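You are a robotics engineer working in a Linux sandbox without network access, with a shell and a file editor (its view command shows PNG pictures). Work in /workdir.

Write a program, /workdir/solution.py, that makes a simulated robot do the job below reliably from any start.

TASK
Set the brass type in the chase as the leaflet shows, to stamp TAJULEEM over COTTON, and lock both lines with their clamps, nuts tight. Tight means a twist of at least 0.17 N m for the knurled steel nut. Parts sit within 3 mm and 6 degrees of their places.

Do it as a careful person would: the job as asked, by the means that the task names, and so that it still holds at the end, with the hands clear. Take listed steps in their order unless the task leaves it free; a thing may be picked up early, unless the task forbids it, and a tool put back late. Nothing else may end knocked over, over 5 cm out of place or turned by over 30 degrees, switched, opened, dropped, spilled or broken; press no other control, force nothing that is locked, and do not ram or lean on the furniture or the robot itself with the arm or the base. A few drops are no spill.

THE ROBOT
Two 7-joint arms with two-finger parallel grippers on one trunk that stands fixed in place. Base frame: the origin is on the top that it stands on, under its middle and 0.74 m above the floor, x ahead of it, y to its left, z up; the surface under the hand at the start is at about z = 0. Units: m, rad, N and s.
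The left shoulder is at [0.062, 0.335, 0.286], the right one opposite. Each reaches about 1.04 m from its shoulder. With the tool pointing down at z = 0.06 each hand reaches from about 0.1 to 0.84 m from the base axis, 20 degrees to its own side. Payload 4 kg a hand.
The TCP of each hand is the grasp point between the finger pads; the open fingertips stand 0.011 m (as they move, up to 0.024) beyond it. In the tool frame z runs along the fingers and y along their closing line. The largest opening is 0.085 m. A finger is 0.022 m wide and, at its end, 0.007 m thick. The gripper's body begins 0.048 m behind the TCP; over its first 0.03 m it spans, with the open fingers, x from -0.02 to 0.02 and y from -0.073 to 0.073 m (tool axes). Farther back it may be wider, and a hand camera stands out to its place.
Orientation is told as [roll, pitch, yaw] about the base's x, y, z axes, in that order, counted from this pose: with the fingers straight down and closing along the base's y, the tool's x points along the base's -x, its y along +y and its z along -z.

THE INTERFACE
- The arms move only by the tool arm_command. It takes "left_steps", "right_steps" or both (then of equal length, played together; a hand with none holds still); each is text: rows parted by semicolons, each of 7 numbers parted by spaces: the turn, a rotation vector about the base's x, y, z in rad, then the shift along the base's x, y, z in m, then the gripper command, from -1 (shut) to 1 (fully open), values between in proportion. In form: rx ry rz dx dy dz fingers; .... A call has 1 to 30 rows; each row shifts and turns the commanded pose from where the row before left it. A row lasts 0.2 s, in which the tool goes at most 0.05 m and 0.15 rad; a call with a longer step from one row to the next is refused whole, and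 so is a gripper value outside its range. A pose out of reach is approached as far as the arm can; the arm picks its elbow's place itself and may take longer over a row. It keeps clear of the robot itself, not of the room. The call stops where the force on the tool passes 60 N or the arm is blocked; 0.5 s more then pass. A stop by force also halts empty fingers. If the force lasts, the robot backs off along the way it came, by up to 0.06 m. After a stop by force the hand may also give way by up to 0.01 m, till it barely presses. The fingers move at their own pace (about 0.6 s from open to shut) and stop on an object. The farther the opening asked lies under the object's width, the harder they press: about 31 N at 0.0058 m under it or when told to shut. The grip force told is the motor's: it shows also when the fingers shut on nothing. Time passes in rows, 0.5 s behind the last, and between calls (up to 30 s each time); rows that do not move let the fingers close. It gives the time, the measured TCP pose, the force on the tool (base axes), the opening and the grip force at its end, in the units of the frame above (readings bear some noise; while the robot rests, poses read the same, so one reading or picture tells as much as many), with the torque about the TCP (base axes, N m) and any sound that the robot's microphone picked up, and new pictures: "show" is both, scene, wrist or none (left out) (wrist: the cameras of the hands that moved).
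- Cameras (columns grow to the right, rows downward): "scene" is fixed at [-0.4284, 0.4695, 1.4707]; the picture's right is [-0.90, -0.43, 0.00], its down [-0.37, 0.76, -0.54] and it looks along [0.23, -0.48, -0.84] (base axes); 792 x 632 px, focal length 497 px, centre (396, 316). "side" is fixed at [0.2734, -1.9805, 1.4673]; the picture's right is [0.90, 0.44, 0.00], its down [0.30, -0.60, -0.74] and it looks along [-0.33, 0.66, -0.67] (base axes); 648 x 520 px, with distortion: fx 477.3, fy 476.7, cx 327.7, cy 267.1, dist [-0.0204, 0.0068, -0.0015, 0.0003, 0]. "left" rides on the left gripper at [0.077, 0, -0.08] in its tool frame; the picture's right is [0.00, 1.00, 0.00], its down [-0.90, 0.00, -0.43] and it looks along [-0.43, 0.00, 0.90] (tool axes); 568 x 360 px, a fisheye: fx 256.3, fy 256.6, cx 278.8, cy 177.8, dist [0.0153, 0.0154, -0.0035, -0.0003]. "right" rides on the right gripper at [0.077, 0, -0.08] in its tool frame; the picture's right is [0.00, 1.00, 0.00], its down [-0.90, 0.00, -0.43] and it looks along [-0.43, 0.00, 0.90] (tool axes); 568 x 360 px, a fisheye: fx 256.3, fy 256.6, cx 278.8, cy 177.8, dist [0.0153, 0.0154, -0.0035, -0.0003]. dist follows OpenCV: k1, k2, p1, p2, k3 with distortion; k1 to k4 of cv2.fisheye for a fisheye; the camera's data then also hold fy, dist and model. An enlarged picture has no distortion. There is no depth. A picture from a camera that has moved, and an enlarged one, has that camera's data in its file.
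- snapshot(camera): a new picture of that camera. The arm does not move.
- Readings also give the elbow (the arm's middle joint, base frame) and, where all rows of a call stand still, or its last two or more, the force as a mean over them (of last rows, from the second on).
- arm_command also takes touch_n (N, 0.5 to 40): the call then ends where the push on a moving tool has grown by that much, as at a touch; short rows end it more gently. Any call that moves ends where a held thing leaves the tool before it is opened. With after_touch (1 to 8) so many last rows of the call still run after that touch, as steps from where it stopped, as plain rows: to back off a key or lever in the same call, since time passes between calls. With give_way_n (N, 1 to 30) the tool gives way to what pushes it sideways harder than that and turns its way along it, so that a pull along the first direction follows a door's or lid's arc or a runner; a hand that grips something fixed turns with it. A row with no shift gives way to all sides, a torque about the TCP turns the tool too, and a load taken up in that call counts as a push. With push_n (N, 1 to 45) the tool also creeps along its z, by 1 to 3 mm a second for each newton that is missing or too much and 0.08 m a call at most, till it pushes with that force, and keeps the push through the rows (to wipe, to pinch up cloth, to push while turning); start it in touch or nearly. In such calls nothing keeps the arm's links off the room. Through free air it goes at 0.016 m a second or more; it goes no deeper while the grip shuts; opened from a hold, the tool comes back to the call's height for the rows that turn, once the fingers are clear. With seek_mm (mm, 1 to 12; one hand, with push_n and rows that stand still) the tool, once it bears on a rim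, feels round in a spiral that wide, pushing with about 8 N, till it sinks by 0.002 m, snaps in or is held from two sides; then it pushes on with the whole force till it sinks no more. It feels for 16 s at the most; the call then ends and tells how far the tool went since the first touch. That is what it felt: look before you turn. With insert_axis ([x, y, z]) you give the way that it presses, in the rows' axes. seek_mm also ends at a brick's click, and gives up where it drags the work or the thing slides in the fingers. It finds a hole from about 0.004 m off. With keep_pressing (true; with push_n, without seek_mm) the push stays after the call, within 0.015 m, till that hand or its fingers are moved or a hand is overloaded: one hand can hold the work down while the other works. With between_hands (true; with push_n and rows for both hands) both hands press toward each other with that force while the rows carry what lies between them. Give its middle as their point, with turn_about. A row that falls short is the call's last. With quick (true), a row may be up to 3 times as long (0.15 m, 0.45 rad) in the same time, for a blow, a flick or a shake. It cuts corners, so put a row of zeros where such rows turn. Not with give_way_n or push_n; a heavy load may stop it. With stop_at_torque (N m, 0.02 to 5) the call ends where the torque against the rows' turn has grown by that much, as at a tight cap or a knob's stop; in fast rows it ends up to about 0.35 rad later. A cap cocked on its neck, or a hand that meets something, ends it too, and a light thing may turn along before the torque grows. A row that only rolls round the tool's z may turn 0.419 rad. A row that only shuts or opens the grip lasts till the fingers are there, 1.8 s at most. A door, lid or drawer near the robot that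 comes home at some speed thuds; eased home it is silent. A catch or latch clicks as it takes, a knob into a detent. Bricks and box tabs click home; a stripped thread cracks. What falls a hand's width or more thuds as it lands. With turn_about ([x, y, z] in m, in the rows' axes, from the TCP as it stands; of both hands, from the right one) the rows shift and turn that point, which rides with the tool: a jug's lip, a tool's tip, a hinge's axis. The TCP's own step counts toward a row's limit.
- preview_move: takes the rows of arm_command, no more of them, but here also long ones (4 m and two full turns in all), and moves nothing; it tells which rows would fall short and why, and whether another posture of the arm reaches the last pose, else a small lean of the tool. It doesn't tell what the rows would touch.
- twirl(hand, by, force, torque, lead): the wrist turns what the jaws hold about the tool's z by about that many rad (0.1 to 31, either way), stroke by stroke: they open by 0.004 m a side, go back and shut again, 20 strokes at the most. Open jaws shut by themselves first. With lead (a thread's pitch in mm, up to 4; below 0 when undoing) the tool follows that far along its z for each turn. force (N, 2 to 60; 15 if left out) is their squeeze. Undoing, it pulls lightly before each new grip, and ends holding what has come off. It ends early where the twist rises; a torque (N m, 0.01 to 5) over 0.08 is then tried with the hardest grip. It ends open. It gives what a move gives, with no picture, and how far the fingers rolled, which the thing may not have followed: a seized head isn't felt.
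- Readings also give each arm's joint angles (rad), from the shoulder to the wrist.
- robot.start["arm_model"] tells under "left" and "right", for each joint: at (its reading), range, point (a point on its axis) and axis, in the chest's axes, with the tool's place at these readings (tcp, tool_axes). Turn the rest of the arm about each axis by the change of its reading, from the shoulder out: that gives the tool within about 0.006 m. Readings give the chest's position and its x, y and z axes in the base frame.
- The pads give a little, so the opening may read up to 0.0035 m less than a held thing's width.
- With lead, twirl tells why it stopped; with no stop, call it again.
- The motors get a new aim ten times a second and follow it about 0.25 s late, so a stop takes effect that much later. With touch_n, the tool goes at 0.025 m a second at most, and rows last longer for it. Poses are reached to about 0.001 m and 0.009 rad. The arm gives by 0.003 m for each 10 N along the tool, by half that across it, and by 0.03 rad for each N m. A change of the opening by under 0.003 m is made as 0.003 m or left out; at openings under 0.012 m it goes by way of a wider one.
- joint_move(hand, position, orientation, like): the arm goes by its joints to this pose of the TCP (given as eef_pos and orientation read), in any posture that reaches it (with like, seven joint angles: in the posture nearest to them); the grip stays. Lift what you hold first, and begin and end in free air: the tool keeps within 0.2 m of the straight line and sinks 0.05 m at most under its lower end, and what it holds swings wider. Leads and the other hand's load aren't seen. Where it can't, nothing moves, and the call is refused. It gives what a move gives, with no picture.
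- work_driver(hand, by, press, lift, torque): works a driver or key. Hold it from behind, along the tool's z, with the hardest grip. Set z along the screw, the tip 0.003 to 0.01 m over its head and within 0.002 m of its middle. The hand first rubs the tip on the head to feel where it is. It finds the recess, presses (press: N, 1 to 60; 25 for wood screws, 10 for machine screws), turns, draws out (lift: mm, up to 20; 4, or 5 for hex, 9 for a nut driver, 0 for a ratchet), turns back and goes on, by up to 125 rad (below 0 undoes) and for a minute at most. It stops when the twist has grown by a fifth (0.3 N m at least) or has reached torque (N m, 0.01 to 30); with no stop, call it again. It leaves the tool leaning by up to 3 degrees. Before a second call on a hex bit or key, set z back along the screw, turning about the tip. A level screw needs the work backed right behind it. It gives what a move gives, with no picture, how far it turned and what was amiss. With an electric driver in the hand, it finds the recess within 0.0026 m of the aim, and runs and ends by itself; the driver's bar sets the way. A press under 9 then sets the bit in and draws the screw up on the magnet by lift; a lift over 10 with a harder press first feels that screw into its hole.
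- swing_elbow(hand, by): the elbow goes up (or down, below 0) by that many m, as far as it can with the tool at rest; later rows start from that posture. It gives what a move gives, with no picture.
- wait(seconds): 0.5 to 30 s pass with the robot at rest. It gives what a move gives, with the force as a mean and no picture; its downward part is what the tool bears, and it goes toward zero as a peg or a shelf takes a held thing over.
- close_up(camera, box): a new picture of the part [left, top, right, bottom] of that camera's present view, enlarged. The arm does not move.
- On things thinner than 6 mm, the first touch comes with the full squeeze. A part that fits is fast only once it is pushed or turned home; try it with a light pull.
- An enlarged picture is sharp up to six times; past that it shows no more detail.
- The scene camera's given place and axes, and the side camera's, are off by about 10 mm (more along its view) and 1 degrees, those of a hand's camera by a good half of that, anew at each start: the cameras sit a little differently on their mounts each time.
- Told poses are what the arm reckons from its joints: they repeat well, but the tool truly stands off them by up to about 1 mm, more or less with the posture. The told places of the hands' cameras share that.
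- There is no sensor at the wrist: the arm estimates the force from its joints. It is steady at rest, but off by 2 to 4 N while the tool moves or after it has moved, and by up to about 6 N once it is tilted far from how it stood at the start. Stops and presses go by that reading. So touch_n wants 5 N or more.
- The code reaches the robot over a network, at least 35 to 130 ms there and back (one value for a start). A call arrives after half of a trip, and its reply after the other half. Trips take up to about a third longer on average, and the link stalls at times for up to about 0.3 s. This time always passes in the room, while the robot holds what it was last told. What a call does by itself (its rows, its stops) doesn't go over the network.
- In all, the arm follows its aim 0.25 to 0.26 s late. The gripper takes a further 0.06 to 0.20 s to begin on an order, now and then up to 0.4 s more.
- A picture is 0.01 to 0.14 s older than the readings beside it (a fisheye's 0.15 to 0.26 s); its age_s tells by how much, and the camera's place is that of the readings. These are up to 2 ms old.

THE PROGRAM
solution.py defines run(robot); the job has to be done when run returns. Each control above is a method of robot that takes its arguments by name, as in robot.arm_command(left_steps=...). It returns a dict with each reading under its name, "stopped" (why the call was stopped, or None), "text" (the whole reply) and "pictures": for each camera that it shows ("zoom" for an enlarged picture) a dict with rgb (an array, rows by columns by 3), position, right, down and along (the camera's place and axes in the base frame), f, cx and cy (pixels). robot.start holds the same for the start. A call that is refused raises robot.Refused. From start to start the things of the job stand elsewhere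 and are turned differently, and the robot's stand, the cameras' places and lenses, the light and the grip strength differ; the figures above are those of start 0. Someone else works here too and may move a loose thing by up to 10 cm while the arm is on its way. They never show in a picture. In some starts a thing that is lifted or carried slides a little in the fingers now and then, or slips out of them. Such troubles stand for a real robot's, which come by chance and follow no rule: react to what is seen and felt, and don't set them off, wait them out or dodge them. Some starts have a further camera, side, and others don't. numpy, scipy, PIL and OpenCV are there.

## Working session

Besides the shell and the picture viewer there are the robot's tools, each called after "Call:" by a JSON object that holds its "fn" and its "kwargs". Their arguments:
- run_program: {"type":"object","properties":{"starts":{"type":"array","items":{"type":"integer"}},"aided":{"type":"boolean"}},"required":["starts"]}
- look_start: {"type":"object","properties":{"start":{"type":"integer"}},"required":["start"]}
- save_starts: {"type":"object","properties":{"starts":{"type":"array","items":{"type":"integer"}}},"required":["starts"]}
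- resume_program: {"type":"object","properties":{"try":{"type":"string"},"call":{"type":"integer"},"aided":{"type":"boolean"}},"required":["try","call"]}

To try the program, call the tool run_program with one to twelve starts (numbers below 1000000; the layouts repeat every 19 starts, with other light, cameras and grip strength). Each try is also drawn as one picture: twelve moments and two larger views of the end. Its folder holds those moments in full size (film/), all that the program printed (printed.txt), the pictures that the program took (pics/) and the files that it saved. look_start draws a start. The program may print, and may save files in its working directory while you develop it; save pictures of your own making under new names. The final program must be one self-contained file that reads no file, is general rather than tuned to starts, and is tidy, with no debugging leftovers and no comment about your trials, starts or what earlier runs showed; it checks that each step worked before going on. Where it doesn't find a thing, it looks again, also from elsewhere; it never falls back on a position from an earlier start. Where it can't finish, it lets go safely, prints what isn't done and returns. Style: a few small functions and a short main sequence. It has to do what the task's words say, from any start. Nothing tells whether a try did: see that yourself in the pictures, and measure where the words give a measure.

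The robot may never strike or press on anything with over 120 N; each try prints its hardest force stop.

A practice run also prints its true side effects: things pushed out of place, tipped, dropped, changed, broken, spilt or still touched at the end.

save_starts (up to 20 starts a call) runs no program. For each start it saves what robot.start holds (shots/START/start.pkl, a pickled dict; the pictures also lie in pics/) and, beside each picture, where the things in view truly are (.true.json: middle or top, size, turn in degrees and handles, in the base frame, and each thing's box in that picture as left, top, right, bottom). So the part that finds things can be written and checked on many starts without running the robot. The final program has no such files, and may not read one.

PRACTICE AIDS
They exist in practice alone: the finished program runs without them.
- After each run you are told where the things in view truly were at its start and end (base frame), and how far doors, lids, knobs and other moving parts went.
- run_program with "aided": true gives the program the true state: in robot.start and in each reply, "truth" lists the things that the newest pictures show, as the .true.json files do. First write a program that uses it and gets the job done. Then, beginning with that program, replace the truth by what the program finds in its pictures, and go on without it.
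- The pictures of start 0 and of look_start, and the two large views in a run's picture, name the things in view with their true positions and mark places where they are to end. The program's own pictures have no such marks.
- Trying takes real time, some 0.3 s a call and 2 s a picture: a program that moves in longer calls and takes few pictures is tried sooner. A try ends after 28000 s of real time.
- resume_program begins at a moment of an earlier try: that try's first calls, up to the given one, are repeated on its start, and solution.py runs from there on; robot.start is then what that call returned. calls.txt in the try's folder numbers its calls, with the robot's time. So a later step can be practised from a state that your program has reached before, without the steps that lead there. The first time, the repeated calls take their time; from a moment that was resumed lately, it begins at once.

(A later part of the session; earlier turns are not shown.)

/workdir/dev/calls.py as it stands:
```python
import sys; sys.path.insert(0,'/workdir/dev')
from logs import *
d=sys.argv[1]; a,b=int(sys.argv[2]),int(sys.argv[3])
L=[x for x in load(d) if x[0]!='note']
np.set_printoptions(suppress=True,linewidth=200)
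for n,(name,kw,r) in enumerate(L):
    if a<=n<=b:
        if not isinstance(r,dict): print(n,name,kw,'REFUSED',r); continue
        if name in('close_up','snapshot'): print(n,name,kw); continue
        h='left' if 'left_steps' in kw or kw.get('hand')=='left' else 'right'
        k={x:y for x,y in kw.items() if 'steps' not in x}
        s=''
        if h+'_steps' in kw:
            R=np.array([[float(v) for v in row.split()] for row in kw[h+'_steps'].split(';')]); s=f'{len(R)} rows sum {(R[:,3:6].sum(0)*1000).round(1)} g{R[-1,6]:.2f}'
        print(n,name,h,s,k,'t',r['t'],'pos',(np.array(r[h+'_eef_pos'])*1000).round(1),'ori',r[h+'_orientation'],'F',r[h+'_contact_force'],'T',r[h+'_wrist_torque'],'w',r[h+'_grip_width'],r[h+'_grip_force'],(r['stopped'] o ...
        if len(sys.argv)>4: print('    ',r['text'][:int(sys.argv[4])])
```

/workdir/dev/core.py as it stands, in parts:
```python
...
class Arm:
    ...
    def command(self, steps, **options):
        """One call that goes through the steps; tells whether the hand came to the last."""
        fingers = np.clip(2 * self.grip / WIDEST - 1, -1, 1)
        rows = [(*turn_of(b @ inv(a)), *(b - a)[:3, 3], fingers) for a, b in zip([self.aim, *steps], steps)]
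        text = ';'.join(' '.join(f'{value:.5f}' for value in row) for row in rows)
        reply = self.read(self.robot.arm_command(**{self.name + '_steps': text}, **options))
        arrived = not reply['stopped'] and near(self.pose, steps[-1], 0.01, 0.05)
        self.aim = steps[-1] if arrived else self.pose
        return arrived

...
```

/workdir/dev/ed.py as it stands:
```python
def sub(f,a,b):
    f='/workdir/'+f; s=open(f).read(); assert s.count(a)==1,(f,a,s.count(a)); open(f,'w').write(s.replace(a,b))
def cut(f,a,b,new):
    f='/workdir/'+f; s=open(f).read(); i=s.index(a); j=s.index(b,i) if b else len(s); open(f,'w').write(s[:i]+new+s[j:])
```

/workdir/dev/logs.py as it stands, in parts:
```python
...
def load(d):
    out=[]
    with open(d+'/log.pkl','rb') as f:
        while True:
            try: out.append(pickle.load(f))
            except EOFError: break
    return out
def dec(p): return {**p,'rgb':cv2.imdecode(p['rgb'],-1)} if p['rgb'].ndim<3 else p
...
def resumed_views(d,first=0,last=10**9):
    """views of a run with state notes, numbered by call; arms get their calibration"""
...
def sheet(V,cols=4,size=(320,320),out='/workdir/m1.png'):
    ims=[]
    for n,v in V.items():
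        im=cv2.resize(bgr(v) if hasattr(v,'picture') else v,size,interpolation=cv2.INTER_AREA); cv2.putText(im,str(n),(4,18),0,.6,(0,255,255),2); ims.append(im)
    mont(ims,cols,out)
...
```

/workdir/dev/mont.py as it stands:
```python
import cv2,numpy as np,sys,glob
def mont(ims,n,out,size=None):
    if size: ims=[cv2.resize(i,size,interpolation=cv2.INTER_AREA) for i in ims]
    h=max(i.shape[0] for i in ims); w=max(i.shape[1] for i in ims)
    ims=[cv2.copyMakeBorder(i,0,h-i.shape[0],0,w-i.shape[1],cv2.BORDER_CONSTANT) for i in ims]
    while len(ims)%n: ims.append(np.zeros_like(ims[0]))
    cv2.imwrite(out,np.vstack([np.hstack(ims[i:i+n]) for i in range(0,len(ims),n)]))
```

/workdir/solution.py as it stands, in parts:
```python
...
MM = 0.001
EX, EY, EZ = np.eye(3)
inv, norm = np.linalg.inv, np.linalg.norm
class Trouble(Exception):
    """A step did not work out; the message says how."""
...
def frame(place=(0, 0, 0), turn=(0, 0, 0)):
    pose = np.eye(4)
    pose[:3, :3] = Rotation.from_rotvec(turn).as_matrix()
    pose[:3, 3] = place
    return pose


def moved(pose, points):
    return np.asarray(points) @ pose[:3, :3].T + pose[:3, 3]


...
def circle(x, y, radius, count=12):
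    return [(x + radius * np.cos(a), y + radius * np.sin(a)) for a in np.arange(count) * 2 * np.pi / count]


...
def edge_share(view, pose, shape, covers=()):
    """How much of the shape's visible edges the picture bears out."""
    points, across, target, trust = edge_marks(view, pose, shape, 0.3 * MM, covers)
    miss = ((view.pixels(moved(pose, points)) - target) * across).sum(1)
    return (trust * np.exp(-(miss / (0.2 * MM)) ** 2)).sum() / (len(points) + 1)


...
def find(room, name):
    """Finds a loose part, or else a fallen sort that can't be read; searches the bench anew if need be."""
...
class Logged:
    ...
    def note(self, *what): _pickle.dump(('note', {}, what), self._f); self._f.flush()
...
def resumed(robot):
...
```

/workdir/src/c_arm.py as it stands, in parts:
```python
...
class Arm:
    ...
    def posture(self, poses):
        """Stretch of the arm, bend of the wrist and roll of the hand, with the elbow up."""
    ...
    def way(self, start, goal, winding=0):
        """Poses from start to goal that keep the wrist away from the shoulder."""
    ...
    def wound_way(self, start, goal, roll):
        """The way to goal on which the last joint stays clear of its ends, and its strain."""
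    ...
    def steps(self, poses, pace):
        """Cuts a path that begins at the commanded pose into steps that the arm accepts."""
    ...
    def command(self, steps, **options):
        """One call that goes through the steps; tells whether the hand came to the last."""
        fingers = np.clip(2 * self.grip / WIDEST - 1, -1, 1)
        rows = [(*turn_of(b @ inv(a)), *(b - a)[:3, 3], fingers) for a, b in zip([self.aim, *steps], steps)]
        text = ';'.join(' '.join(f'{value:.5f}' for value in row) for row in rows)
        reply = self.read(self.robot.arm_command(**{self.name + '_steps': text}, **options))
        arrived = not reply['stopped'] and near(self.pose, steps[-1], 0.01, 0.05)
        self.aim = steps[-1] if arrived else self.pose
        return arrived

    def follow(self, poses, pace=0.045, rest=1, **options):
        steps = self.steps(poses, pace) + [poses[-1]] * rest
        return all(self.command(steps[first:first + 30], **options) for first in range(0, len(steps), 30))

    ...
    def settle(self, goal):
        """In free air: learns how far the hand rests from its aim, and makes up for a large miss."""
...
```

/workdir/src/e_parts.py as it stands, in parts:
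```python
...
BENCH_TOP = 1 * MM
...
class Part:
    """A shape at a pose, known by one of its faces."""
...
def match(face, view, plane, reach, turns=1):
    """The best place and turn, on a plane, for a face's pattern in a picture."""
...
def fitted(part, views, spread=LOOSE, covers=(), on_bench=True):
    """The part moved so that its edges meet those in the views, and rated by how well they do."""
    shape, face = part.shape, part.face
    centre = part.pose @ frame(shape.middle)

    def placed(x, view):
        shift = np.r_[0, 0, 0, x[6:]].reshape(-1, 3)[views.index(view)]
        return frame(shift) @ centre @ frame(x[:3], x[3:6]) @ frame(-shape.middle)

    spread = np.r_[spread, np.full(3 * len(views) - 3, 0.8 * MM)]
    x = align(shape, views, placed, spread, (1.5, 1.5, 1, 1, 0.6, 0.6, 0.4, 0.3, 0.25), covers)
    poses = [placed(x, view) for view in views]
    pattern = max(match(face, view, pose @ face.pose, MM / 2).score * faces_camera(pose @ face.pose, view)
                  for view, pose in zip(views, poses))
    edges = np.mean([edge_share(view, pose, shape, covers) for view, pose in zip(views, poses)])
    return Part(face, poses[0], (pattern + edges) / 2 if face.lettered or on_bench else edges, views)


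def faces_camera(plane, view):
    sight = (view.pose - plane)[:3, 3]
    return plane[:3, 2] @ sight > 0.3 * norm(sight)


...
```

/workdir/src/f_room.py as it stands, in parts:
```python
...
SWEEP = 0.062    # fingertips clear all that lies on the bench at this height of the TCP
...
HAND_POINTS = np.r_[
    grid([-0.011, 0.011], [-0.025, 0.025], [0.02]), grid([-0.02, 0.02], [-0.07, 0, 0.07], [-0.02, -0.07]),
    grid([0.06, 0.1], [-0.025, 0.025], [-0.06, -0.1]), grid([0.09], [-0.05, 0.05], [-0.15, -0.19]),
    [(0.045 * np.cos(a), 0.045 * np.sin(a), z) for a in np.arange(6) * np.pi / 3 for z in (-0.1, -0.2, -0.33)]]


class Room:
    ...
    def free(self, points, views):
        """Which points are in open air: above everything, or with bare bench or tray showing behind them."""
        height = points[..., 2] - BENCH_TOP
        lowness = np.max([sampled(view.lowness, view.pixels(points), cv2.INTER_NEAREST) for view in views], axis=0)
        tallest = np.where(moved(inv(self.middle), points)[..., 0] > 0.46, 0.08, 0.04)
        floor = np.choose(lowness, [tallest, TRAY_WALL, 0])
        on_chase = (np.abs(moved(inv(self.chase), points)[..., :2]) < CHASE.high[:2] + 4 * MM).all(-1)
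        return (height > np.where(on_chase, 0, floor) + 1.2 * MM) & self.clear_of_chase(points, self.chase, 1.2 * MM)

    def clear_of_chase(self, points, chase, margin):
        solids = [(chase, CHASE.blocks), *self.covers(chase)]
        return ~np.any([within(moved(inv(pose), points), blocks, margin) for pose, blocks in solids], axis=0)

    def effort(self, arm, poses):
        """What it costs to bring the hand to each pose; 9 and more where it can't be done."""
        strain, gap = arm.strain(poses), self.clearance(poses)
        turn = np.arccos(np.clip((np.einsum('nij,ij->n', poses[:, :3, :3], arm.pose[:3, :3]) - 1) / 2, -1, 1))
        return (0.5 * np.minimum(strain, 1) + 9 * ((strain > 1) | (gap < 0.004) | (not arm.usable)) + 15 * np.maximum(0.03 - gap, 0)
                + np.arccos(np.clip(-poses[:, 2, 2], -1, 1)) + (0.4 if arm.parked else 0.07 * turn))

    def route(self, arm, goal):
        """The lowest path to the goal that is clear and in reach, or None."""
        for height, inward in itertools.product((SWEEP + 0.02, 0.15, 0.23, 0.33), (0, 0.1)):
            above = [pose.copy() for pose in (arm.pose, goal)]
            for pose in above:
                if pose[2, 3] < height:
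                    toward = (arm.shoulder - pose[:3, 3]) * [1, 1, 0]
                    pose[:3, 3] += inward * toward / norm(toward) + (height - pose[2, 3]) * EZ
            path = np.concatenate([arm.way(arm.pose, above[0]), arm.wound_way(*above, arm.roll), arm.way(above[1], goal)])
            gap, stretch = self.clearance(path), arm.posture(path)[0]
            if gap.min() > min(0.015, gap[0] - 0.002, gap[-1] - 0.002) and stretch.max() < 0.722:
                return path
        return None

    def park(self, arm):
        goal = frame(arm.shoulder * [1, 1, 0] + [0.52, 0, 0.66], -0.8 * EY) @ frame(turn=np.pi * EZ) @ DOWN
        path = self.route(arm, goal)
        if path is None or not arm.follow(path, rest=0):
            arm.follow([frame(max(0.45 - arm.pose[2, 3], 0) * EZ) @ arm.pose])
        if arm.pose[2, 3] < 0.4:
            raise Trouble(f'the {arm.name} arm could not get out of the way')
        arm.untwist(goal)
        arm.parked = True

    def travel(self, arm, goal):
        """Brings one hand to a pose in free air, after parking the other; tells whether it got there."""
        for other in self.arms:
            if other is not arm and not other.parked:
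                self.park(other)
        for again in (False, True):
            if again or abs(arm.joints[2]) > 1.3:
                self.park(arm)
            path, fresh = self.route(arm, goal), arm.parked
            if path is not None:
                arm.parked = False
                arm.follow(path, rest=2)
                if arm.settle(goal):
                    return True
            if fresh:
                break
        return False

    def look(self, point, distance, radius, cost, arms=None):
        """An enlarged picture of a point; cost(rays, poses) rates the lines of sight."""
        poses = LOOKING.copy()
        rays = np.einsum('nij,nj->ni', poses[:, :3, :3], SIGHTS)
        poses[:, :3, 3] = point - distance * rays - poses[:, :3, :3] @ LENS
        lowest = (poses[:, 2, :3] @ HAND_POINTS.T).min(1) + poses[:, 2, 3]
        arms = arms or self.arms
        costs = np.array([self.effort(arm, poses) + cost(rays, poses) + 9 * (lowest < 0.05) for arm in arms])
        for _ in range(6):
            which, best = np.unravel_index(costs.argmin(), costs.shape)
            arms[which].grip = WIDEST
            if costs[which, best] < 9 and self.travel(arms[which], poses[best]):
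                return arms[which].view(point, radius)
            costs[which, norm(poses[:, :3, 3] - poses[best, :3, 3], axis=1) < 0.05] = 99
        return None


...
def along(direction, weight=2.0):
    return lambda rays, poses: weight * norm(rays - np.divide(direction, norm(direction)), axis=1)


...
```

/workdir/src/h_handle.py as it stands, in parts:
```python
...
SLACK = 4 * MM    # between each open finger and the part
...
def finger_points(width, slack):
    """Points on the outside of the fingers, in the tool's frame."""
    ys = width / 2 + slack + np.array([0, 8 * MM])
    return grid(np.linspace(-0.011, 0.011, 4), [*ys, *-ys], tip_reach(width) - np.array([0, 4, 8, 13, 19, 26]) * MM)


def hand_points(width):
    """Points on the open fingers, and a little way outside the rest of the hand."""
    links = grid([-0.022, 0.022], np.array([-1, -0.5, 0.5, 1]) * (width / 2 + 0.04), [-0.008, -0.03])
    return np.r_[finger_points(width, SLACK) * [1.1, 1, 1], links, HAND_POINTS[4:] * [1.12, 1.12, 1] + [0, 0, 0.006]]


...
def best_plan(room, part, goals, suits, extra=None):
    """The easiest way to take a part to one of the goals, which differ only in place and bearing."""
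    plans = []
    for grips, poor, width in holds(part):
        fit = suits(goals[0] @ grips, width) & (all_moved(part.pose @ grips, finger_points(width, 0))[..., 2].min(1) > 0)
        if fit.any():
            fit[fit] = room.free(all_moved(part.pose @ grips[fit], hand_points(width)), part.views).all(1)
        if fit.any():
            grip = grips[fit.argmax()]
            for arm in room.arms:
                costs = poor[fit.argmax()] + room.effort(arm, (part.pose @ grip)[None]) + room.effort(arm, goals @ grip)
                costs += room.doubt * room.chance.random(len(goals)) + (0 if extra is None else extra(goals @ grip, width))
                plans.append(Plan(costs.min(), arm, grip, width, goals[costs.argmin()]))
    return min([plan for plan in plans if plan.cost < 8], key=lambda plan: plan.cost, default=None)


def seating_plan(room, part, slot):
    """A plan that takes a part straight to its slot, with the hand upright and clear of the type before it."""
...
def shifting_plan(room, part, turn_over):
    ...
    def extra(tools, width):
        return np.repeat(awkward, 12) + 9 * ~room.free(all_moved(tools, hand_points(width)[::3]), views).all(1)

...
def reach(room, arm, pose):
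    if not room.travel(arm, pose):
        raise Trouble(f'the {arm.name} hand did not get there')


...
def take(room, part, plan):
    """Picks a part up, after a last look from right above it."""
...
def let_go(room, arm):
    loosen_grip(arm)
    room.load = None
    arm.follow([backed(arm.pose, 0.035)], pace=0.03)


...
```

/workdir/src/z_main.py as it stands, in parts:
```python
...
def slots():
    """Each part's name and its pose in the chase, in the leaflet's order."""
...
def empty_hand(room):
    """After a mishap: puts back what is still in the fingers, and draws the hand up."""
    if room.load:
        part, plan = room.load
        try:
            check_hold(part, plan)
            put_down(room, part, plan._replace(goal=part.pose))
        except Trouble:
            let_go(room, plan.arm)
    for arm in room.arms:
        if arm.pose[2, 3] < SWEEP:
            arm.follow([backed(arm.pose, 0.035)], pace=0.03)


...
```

```bash
cd /workdir && python3 dev/calls.py runs/026_start3 268 345 | grep -v close_up | grep -v snapshot | cut -c1-175 | sed -e 's/ F \[.*w / w /' -e 's/arm_command//' | awk 'NR%1==0' | head -64; python3 - <<'EOF'
import sys; sys.path.insert(0,'dev')
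from logs import *
room,V=resumed_views('runs/026_start3',268,345)
print(list(V))
sheet({k:V[k] for k in list(V)[:20]},5,(280,280))
EOF
```

```text
269  right 26 rows sum [-34.7  56.2  -8.7] g1.00 {} t 382.4 pos [ 412.4 -344.5   78.9] ori [0.15, -0.257, 1.026] w 0.0852 0.
271  right 14 rows sum [15.6 19.9 -0.2] g1.00 {} t 386.0 pos [ 427.9 -324.8   79.1] ori [0.152, -0.259, 2.593] w 0.0852 0.
273  right 12 rows sum [-238.6  241.6  222.4] g1.00 {} t 389.7 pos [189.  -83.3 301.2] ori [-0.002, 0.002, 2.616] w 0.0852 
276  right 12 rows sum [ 235.7 -249.6 -234. ] g-0.32 {} t 395.0 pos [ 424.  -332.9   67.2] ori [0.005, -0.175, 2.763] w 0.0
278  right 1 rows sum [ -1.4   1.  -12.8] g-0.32 {} t 395.9 pos [ 423.  -331.7   54.7] ori [0.005, -0.175, 2.763] w 0.0283 0
279  right 3 rows sum [ -3.6   1.4 -21.7] g-0.32 {'touch_n': 9} t 397.8 pos [ 419.7 -330.4   33.4] ori [0.004, -0.175, 2.765] F [0.7, -0.8, 2.1] T [0.05, 0.07, 0.19
280  right 1 rows sum [0. 0. 0.] g-1.00 {} t 398.9 pos [ 419.7 -330.4   33.5] ori [0.005, -0.175, 2.763] w 0.0208 39.1 
281  right 2 rows sum [ 0.   0.2 20.9] g-1.00 {} t 399.9 pos [ 418.9 -330.4   54.5] ori [0.004, -0.175, 2.765] w 0.0208 39.
282  right 11 rows sum [-144.2  288.4    9.1] g-1.00 {} t 402.7 pos [274.8 -42.6  63.2] ori [-0.002, -0.176, 3.138] w 0.020
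283  right 2 rows sum [  0.2   0.2 -28.2] g-1.00 {'touch_n': 7} t 404.6 pos [275.4 -42.2  34.8] ori [0.0, -0.176, 3.138] w 0
284  right 2 rows sum [ 0.   0.  -1.2] g-1.00 {} t 405.7 pos [275.4 -42.3  33.5] ori [0.0, -0.176, -3.136] w 0.0208 39.1 
285  right 2 rows sum [ 0.   0.  -1.2] g-1.00 {} t 406.7 pos [275.6 -42.   33.5] ori [0.0, -0.175, -3.136] w 0.0208 38.8 
286  right 2 rows sum [ 0.   0.  -1.2] g-1.00 {} t 407.6 pos [275.7 -41.9  33.5] ori [0.0, -0.176, -3.136] w 0.0208 38.6 
287  right 1 rows sum [0. 0. 0.] g-0.28 {} t 409.2 pos [275.6 -42.1  33.4] ori [0.0, -0.176, -3.136] w 0.0308 0.0 
288  right 3 rows sum [ 6.2 -0.1 36.9] g-0.28 {} t 410.4 pos [281.9 -42.3  68. ] ori [0.0, -0.175, -3.136] w 0.0308 0.0 
289  right 7 rows sum [-82.4  38.6  29.6] g1.00 {} t 412.4 pos [199.   -3.3  97.9] ori [-0.002, 0.0, 2.62] w 0.0852 0.0 
292  right 4 rows sum [ 62.1  44.4 -10.7] g1.00 {} t 414.2 pos [261.6  40.4  87.2] ori [-0.002, 0.0, 2.621] w 0.0852 0.0 
294  right 17 rows sum [ 323.6 -368.8  573. ] g1.00 {} t 418.9 pos [ 585.9 -327.9  660.7] ori [0.007, 0.803, -3.136] w 0.08
295 joint_move right  {'hand': 'right', 'position': [0.585, -0.328, 0.66], 'orientation': [0.0, 0.7999999999999998, 3.141592653589793], 'like': [0, 0.1, 0, 1, 0, 1.3, 0]} t 42
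296  left 20 rows sum [-315.8 -394.1 -581. ] g1.00 {} t 425.8 pos [266.4 -58.8  78.9] ori [0.002, -0.3, 1.572] w 0.0852 0.1
298  left 14 rows sum [17.4 17.3 -0.1] g1.00 {} t 429.4 pos [284.3 -42.5  79.4] ori [-0.004, -0.297, 3.142] w 0.0852 0.1 
300  left 8 rows sum [-105.1  -80.1  222.2] g1.00 {} t 432.3 pos [ 179.4 -121.9  301.6] ori [0.003, -0.002, -3.14] w 0.08
303  left 9 rows sum [ 111.3   80.2 -237.5] g-0.32 {} t 435.6 pos [290.  -41.9  63.8] ori [-0.002, -0.349, -3.135] w 0.0289 
305  left 1 rows sum [ -4.7  -0.8 -12.2] g-0.32 {} t 436.5 pos [285.3 -42.3  51. ] ori [-0.002, -0.349, -3.135] w 0.0289 0.1
306  left 3 rows sum [ -7.5  -0.  -20.7] g-0.32 {'touch_n': 9} t 438.3 pos [278.1 -43.1  31. ] ori [-0.002, -0.349, -3.135] F [0.1, 1.6, 0.7] T [-0.19, 0.17, 0.25] 
307  left 1 rows sum [0. 0. 0.] g-1.00 {} t 439.3 pos [278.1 -43.1  31. ] ori [-0.002, -0.349, -3.135] w 0.0212 38.7 
308  left 2 rows sum [ 0.1 -0.4 20.2] g-1.00 {} t 440.3 pos [278.2 -43.7  51.3] ori [-0.002, -0.349, -3.135] w 0.0212 38.
309  left 25 rows sum [ -41.9 -147.3    2.6] g-1.00 {} t 445.8 pos [ 237.1 -191.3   53.6] ori [-0.005, 1.222, 0.518] w 0.0
310  left 3 rows sum [-0.9  1.  -0. ] g-1.00 {} t 447.0 pos [ 236.3 -190.3   53.4] ori [-0.004, 1.221, 0.52] w 0.0212 38.9 
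311  left 2 rows sum [ -0.  -0. -28.] g-1.00 {'touch_n': 7} t 448.6 pos [ 236.  -190.5   38.8] ori [-0.004, 1.215, 0.522] w 
312  left 2 rows sum [ 0.   0.  -1.2] g-1.00 {} t 449.6 pos [ 236.1 -190.7   38.9] ori [-0.004, 1.215, 0.523] w 0.0212 38.1 
313  left 2 rows sum [ 0.   0.  -1.2] g-1.00 {} t 450.6 pos [ 236.1 -190.8   38.5] ori [-0.002, 1.213, 0.525] w 0.0212 38.6 
314  left 1 rows sum [0. 0. 0.] g-0.27 {} t 452.0 pos [ 236.3 -190.7   38.4] ori [-0.002, 1.209, 0.525] w 0.0308 0.0 
315  left 3 rows sum [28.6 16.3 14.4] g-0.27 {} t 453.2 pos [ 264.5 -174.1   50.8] ori [-0.005, 1.218, 0.524] w 0.0308 0.1
316  left 24 rows sum [317.5 509.1 609.2] g1.00 {} t 458.7 pos [582.6 334.7 660.2] ori [0.009, 0.803, -3.133] w 0.0852 0.
317 joint_move left  {'hand': 'left', 'position': [0.5821000000000001, 0.3349, 0.66], 'orientation': [0.0, 0.7999999999999998, 3.141592653589793], 'like': [0, 0.1, 0, 1, 0, 1.
318  left 23 rows sum [-299.  -498.5 -558. ] g1.00 {} t 467.1 pos [ 284.1 -163.   101.4] ori [0.002, 0.009, 0.522] w 0.0852
319  left 3 rows sum [-1.4 -0.5  0.5] g1.00 {} t 468.2 pos [ 282.9 -163.5  102.1] ori [0.001, 0.0, 0.523] w 0.0852 0.0 
322  left 4 rows sum [-50.4  51.3 -19.8] g1.00 {} t 470.1 pos [ 232.  -111.7   82.6] ori [0.001, 0.0, 0.523] w 0.0852 0.1
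324  left 30 rows sum [ -5.9 -61.4  -0.3] g1.00 {} t 477.1 pos [ 226.5 -174.5   82.5] ori [0.071, -0.279, -1.824] w 0.0852 
325  left 4 rows sum [-0.4 -4.  -3.5] g1.00 {} t 478.5 pos [ 225.6 -178.4   79. ] ori [0.0, -0.3, -1.567] w 0.0852 0.1 
327  left 30 rows sum [-41.   82.7   3.3] g1.00 {} t 485.2 pos [183.7 -95.2  82.4] ori [-0.237, -0.068, 1.04] w 0.0852 0.2
328  left 12 rows sum [ 23.8 -99.7  -3.5] g1.00 {} t 488.2 pos [ 207.1 -194.4   78.4] ori [0.001, -0.306, 0.003] w 0.0852 0
329  left 3 rows sum [ 1.6 -0.4  0.1] g1.00 {} t 489.3 pos [ 209.  -194.5   78.6] ori [-0.005, -0.298, -0.004] w 0.0852 0
331  left 19 rows sum [ 17.3 -17.4  -0. ] g1.00 {} t 494.0 pos [ 225.4 -212.5   78.5] ori [-0.005, -0.298, 1.569] w 0.0852 
333  left 14 rows sum [17.6 17.5  0. ] g1.00 {} t 497.6 pos [ 243.1 -195.    78.3] ori [-0.003, -0.298, 3.142] w 0.0852 0.0 
335  left 8 rows sum [-64.4  72.9 222.5] g1.00 {} t 500.4 pos [ 178.6 -121.8  301.7] ori [0.004, 0.004, -3.14] w 0.0852 0.
338  left 8 rows sum [  70.2  -70.9 -238.9] g-0.32 {} t 503.5 pos [ 249.1 -193.5   62. ] ori [0.002, -0.349, -3.046] w 0.0
340  left 1 rows sum [ -4.1  -0.4 -12.1] g-0.32 {} t 504.6 pos [ 244.9 -193.9   50.7] ori [0.002, -0.349, -3.046] w 0.0289 
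341  left 3 rows sum [ -7.5  -0.7 -20.7] g-0.32 {'touch_n': 9} t 506.4 pos [ 237.6 -194.1   29.5] ori [0.002, -0.349, -3.046] F [0.2, 1.7, 0.8] T [-0.15, 0.04, 0.14
342  left 1 rows sum [0. 0. 0.] g-1.00 {} t 507.4 pos [ 237.7 -194.3   29.7] ori [0.002, -0.349, -3.046] w 0.0208 38.6 
343  left 2 rows sum [ 0.2 -0.1 20.3] g-1.00 {} t 508.4 pos [ 238.2 -194.6   50.4] ori [0.002, -0.347, -3.044] w 0.0208 39.
344  left 20 rows sum [344.4 529.2 610.3] g-1.00 {} t 513.0 pos [583.7 336.  659.5] ori [-0.005, 0.799, 3.138] w 0.0208
345 joint_move left  {'hand': 'left', 'position': [0.5821000000000001, 0.3349, 0.66], 'orientation': [0.0, 0.7999999999999998, 3.141592653589793], 'like': [0, 0.1, 0, 1, 0, 1.
[268, 270, 272, 274, 275, 277, 290, 291, 293, 297, 299, 301, 302, 304, 320, 321, 323, 326, 330, 332, 334, 336, 337, 339]
```

View /workdir/m1.png

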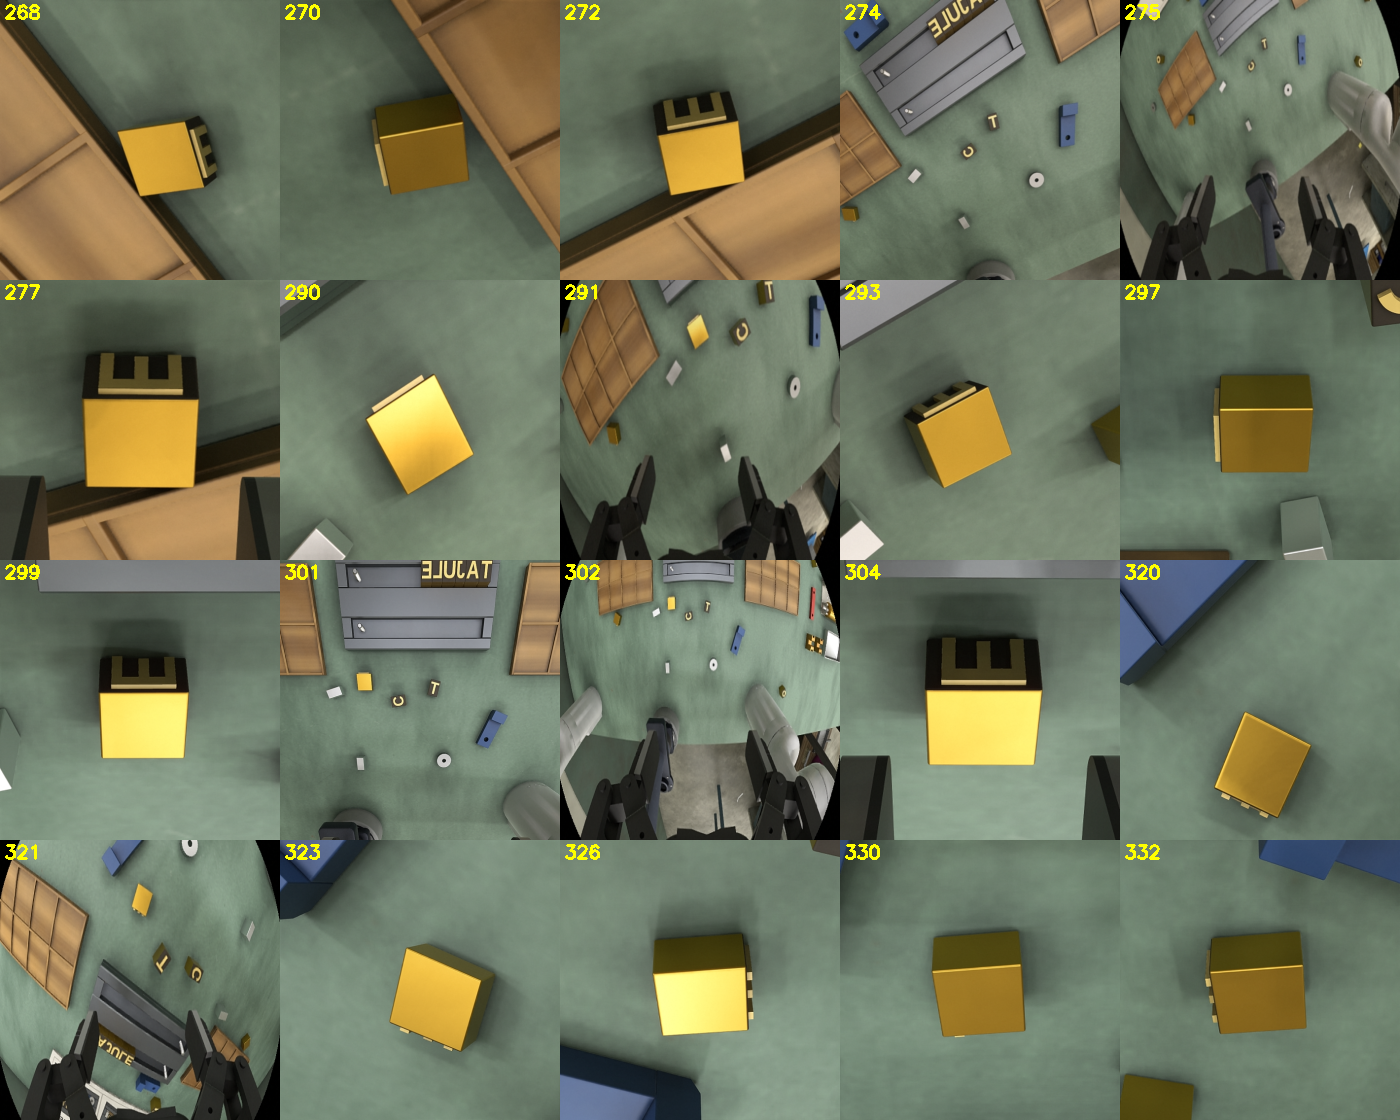

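```bash
cd /workdir/dev && python3 - <<'EOF'
from ed import *
# 1. a lost part ends the move at once
sub('src/c_arm.py', '''        self.aim = steps[-1] if arrived else self.pose
        return arrived
''', '''        self.aim = steps[-1] if arrived else self.pose
        if self.grip == 0 and self.opening < 5 * MM:
            raise Trouble('the fingers are empty')
        return arrived
''')
# 2. a face that no picture shows does not count
cut('src/e_parts.py', "    pattern = max(match(face, view", "def faces_camera", '''    edges = np.mean([edge_share(view, pose, shape, covers) for view, pose in zip(views, poses)])
    patterns = [match(face, view, pose @ face.pose, MM / 2).score for view, pose in zip(views, poses)
                if (face.lettered or on_bench) and faces_camera(pose @ face.pose, view)]
    return Part(face, poses[0], (edges + max(patterns, default=edges - 0.2)) / 2 if face.lettered or on_bench else edges, views)


''')
# 3. denser hand, leaning costs more, no parking with a load, plans need a route
sub('src/f_room.py', '''    [(0.045 * np.cos(a), 0.045 * np.sin(a), z) for a in np.arange(6) * np.pi / 3 for z in (-0.1, -0.2, -0.33)]]
''', '''    [(x, y, z) for x, y in circle(0, 0, 0.045, 6) for z in (-0.1, -0.2, -0.33)]]
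''')
sub('src/f_room.py', '''        return (0.5 * np.minimum(strain, 1) + 9 * ((strain > 1) | (gap < 0.004) | (not arm.usable)) + 15 * np.maximum(0.03 - gap, 0)
                + np.arccos(np.clip(-poses[:, 2, 2], -1, 1)) + (0.4 if arm.parked else 0.07 * turn))
''', '''        lean, barred = np.arccos(np.clip(-poses[:, 2, 2], -1, 1)), (strain > 1) | (gap < 0.004) | (not arm.usable)
        return (9 * barred + 0.5 * np.minimum(strain, 1) + 15 * np.maximum(0.03 - gap, 0) + np.maximum(lean, 3 * lean - 1.6)
                + (0.4 if arm.parked else 0.07 * turn))
''')
cut('src/f_room.py', '    def route', '            gap, stretch', '''    def route(self, arm, start, goal):
        """The lowest path from one pose to another that is clear and in reach, or None."""
        for height, inward in itertools.product((SWEEP + 0.02, 0.15, 0.23, 0.33), (0, 0.1)):
            above = [start.copy(), goal.copy()]
            for pose in above:
                if pose[2, 3] < height:
                    toward = (arm.shoulder - pose[:3, 3]) * [1, 1, 0]
                    pose[:3, 3] += inward * toward / norm(toward) + (height - pose[2, 3]) * EZ
            roll = arm.roll if start is arm.pose else arm.posture(start)[2]
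            path = np.concatenate([arm.way(start, above[0]), arm.wound_way(*above, roll), arm.way(above[1], goal)])
''')
sub('src/f_room.py', "        path = self.route(arm, goal)\n", "        path = self.route(arm, arm.pose, goal)\n")
cut('src/f_room.py', '        for again in (False, True):', '    def look', '''        for again in (False, True):
            if (again or abs(arm.joints[2]) > 1.3) and not self.load:
                self.park(arm)
            path, last = self.route(arm, arm.pose, goal), arm.parked or self.load
            if path is not None:
                arm.parked = False
                arm.follow(path, rest=2)
                if arm.settle(goal):
                    return True
            if last:
                break
        return False

''')
sub('src/h_handle.py', '''    return np.r_[finger_points(width, SLACK) * [1.1, 1, 1], links, HAND_POINTS[4:] * [1.12, 1.12, 1] + [0, 0, 0.006]]
''', '''    body = [(x, y, z) for x, y in circle(0, 0, 0.05) for z in -np.arange(0.085, 0.25, 0.018)]
    return np.r_[finger_points(width, SLACK) * [1.1, 1, 1], links, HAND_POINTS[4:24] * [1.12, 1.12, 1] + [0, 0, 0.006], body]
''')
sub('src/h_handle.py', '''    return min([plan for plan in plans if plan.cost < 8], key=lambda plan: plan.cost, default=None)
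''', '''    for plan in sorted([plan for plan in plans if plan.cost < 8], key=lambda plan: plan.cost):
        if room.route(plan.arm, part.pose @ plan.grip, frame(0.03 * EZ) @ plan.goal @ plan.grip) is not None:
            return plan
    return None
''')
sub('src/h_handle.py', "hand_points(width)[::3])", "hand_points(width))")
sub('src/f_room.py', '''        height = points[..., 2] - BENCH_TOP
        lowness''', '''        free = points[..., 2] > 0.08
        points = points[~free]
        height = points[..., 2] - BENCH_TOP
        lowness''')
sub('src/f_room.py', '''        return (height > np.where(on_chase, 0, floor) + 1.2 * MM) & self.clear_of_chase(points, self.chase, 1.2 * MM)
''', '''        free[~free] = (height > np.where(on_chase, 0, floor) + 1.2 * MM) & self.clear_of_chase(points, self.chase, 1.2 * MM)
        return free
''')
sub('src/z_main.py', '''        except Trouble:
            let_go(room, plan.arm)''', '''        except Trouble:
            let_go(room, plan.arm)''')
open('/workdir/dev/exp5.py','w').write('''

_Room = Room
def run(robot):
    room, k = resumed(robot); robot = room.robot; S = slots(); rng = np.random.default_rng(k)
    for j in DROPS:
        name, slot = S[j]
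        part = find(room, name); plan = seating_plan(room, part, slot)
        if not plan: print('no plan', name); continue
        take(room, part, plan); arm = plan.arm
        hover = frame((0.042 - plan.goal[2, 3]) * EZ - 5 * MM * room.chase[:3, 0]) @ plan.goal @ plan.grip
        off = room.chase[:3, :3] @ np.array(DROPS[j]) * MM
        try:
            reach(room, arm, frame(off) @ hover @ frame(turn=rng.normal(size=3) * [0.02, 0.1, 0.25]))
            arm.grip = plan.width + 6 * MM
            arm.follow([frame(rng.normal(size=3) * [0.012, 0.012, 0]) @ arm.aim], pace=0.008)
        except Trouble as t: print(t)
        let_go(room, arm)
        robot.note('drop', robot.n, name)
        mid = moved(room.chase, [0, 0, 0.02])
        for sight in ([0, 0, -1], [0.45, 0.3, -1], [-0.45, 0.3, -1]):
            room.look(mid, 0.33, 0.125, along(room.chase[:3, :3] @ sight, 4))
''')
EOF
cd /workdir && dev/build.sh exp5.py && python3 dev/state.py 026_start0 12 && echo "DROPS = {12: (0,0,0), 13: (50,45,0), 14: (60,15,0), 15: (0,0,0), 16: (0,0,0), 18: (0,-45,0)}" >> solution.py
```

```text
1430 dev/core.py
call 439
```

Call:
{"fn": "resume_program", "kwargs": {"try": "026_start0", "call": 439}}

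```text
start 0: the program ran to its end; ended at 802 s after 131 calls; force stops 0; side effects: none; picture: runs/027_start0/film.png
truly, at the start (base frame, m): brass t letter middle [0.486, -0.287, 0.012], turned 31.0 degrees; brass a letter middle [0.216, -0.11, 0.012], turned 3.0 degrees; brass j letter middle [0.438, 0.14, 0.012], turned -19.0 degrees; brass u letter middle [0.09, -0.182, 0.012], turned 1.0 degrees; brass l letter middle [0.258, 0.139, 0.012], turned -167.0 degrees; brass e letter middle [0.229, -0.245, 0.012], turned 138.0 degrees; brass e letter middle [0.361, -0.28, 0.012], turned 5.0 degrees; brass m letter middle [0.124, 0.091, 0.012], turned -178.0 degrees; blue wedge clamp middle [0.432, 0.259, 0.01], turned 167.0 degrees; blank spacer middle [0.124, 0.174, 0.01], turned 108.0 degrees; brass c letter middle [0.386, 0.39, 0.022], turned 68.0 degrees; brass o letter middle [0.513, -0.132, 0.012], turned -97.0 degrees; brass t letter middle [0.321, 0.251, 0.02], turned -97.0 degrees; brass t letter middle [0.164, -0.266, 0.012], turned 108.0 degrees; brass o letter middle [0.19, 0.126, 0.012], turned 13.0 degrees; brass n letter middle [0.483, -0.089, 0.012], turned -134.0 degrees
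truly, at the end (base frame, m): brass t letter middle [0.381, 0.001, 0.02], turned -90.0 degrees; brass a letter middle [0.381, 0.016, 0.02], turned -90.0 degrees; brass j letter middle [0.381, 0.03, 0.02], turned -90.0 degrees; brass u letter middle [0.381, 0.044, 0.02], turned -90.0 degrees; brass l letter middle [0.381, 0.057, 0.02], turned -90.0 degrees; brass e letter middle [0.381, 0.083, 0.02], turned -90.0 degrees; brass e letter middle [0.381, 0.07, 0.02], turned -90.0 degrees; brass m letter middle [0.381, 0.1, 0.02], turned -90.0 degrees; blue wedge clamp middle [0.432, 0.259, 0.01], turned 167.0 degrees; blank spacer middle [0.328, 0.117, 0.019], turned -155.0 degrees; brass c letter middle [0.329, 0.012, 0.02], turned -90.0 degrees; brass o letter middle [0.384, 0.044, 0.043], turned -115.0 degrees; brass t letter middle [0.327, 0.063, 0.023], turned -87.0 degrees; brass t letter middle [0.329, 0.044, 0.02], turned -90.0 degrees; brass o letter middle [0.329, 0.028, 0.02], turned 90.0 degrees; brass n letter middle [0.358, 0.037, 0.029], turned -80.0 degrees
examined T [0.32  0.251 0.015] 0.92 -> ('T', np.float64(0.9))
take left 1.08 seen 0.91 [0.3 0.3 0. ]
gripped 20.9 20.8 [-0.0005 -0.0002 -0.    ]
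examined O [ 0.514 -0.132  0.015] 0.9 -> ('O', np.float64(0.87))
take left 0.6 seen 0.85 [-0.1 -0.5 -0.4]
gripped 20.9 20.8 [ 0.     -0.0001 -0.0006]
examined N [ 0.484 -0.09   0.015] 0.91 -> ('N', np.float64(0.91))
take left 0.63 seen 0.88 [ 0.  -0.6 -0.4]
gripped 20.9 20.8 [ 0.0006 -0.0002 -0.0001]
examined spacer [0.125 0.175 0.013] 0.89 -> ('spacer', np.float64(0.88))
take right 1.36 seen 0.84 [ 0.8  0.  -0.3]
gripped 20.9 20.8 [ 0.0003  0.0004 -0.0006]
examined clamp [0.445 0.045 0.014] 0.9 -> ('clamp', np.float64(0.85))
take right 1.71 seen 0.82 [0.9 0.1 0.2]
gripped 21.1 20.8 [ 0.0003 -0.0003  0.0003]
examined nut [0.225 0.051 0.009] 0.93 -> ('nut', np.float64(0.84))
take right 0.43 seen 0.85 [-0.4  0.4 -0.1]
gripped 24.0 23.4 [ 0.0002 -0.0005  0.0003]
```

```bash
cd /workdir && python3 - <<'EOF'
import sys; sys.path.insert(0,'dev')
from logs import *
import pickle,base64,zlib
L=load('runs/027_start0')
print([r for n,k,r in L if n=='note'])
ims={}
n=439
for name,kw,r in L[1:]:
    if name=='note': continue
    n+=1
    if name=='close_up' and isinstance(r,dict): ims[n]=dec(r['pictures']['zoom'])['rgb'][:,:,::-1].copy()
ks=list(ims); print([(k,ims[k].shape[:2]) for k in ks[-6:]])
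mont([ims[k] for k in ks[-3:]],3,'m1.png') if len({ims[k].shape for k in ks[-3:]})==1 else sheet({k:ims[k] for k in ks[-3:]},3,(600,600))
EOF
```

```text
[('drop', 454, 'T'), ('drop', 475, 'O'), ('drop', 498, 'N'), ('drop', 522, 'spacer'), ('drop', 543, 'clamp'), ('drop', 564, 'nut')]
[(551, (568, 568)), (554, (568, 568)), (556, (568, 568)), (566, (568, 568)), (568, (568, 568)), (570, (568, 568))]
```

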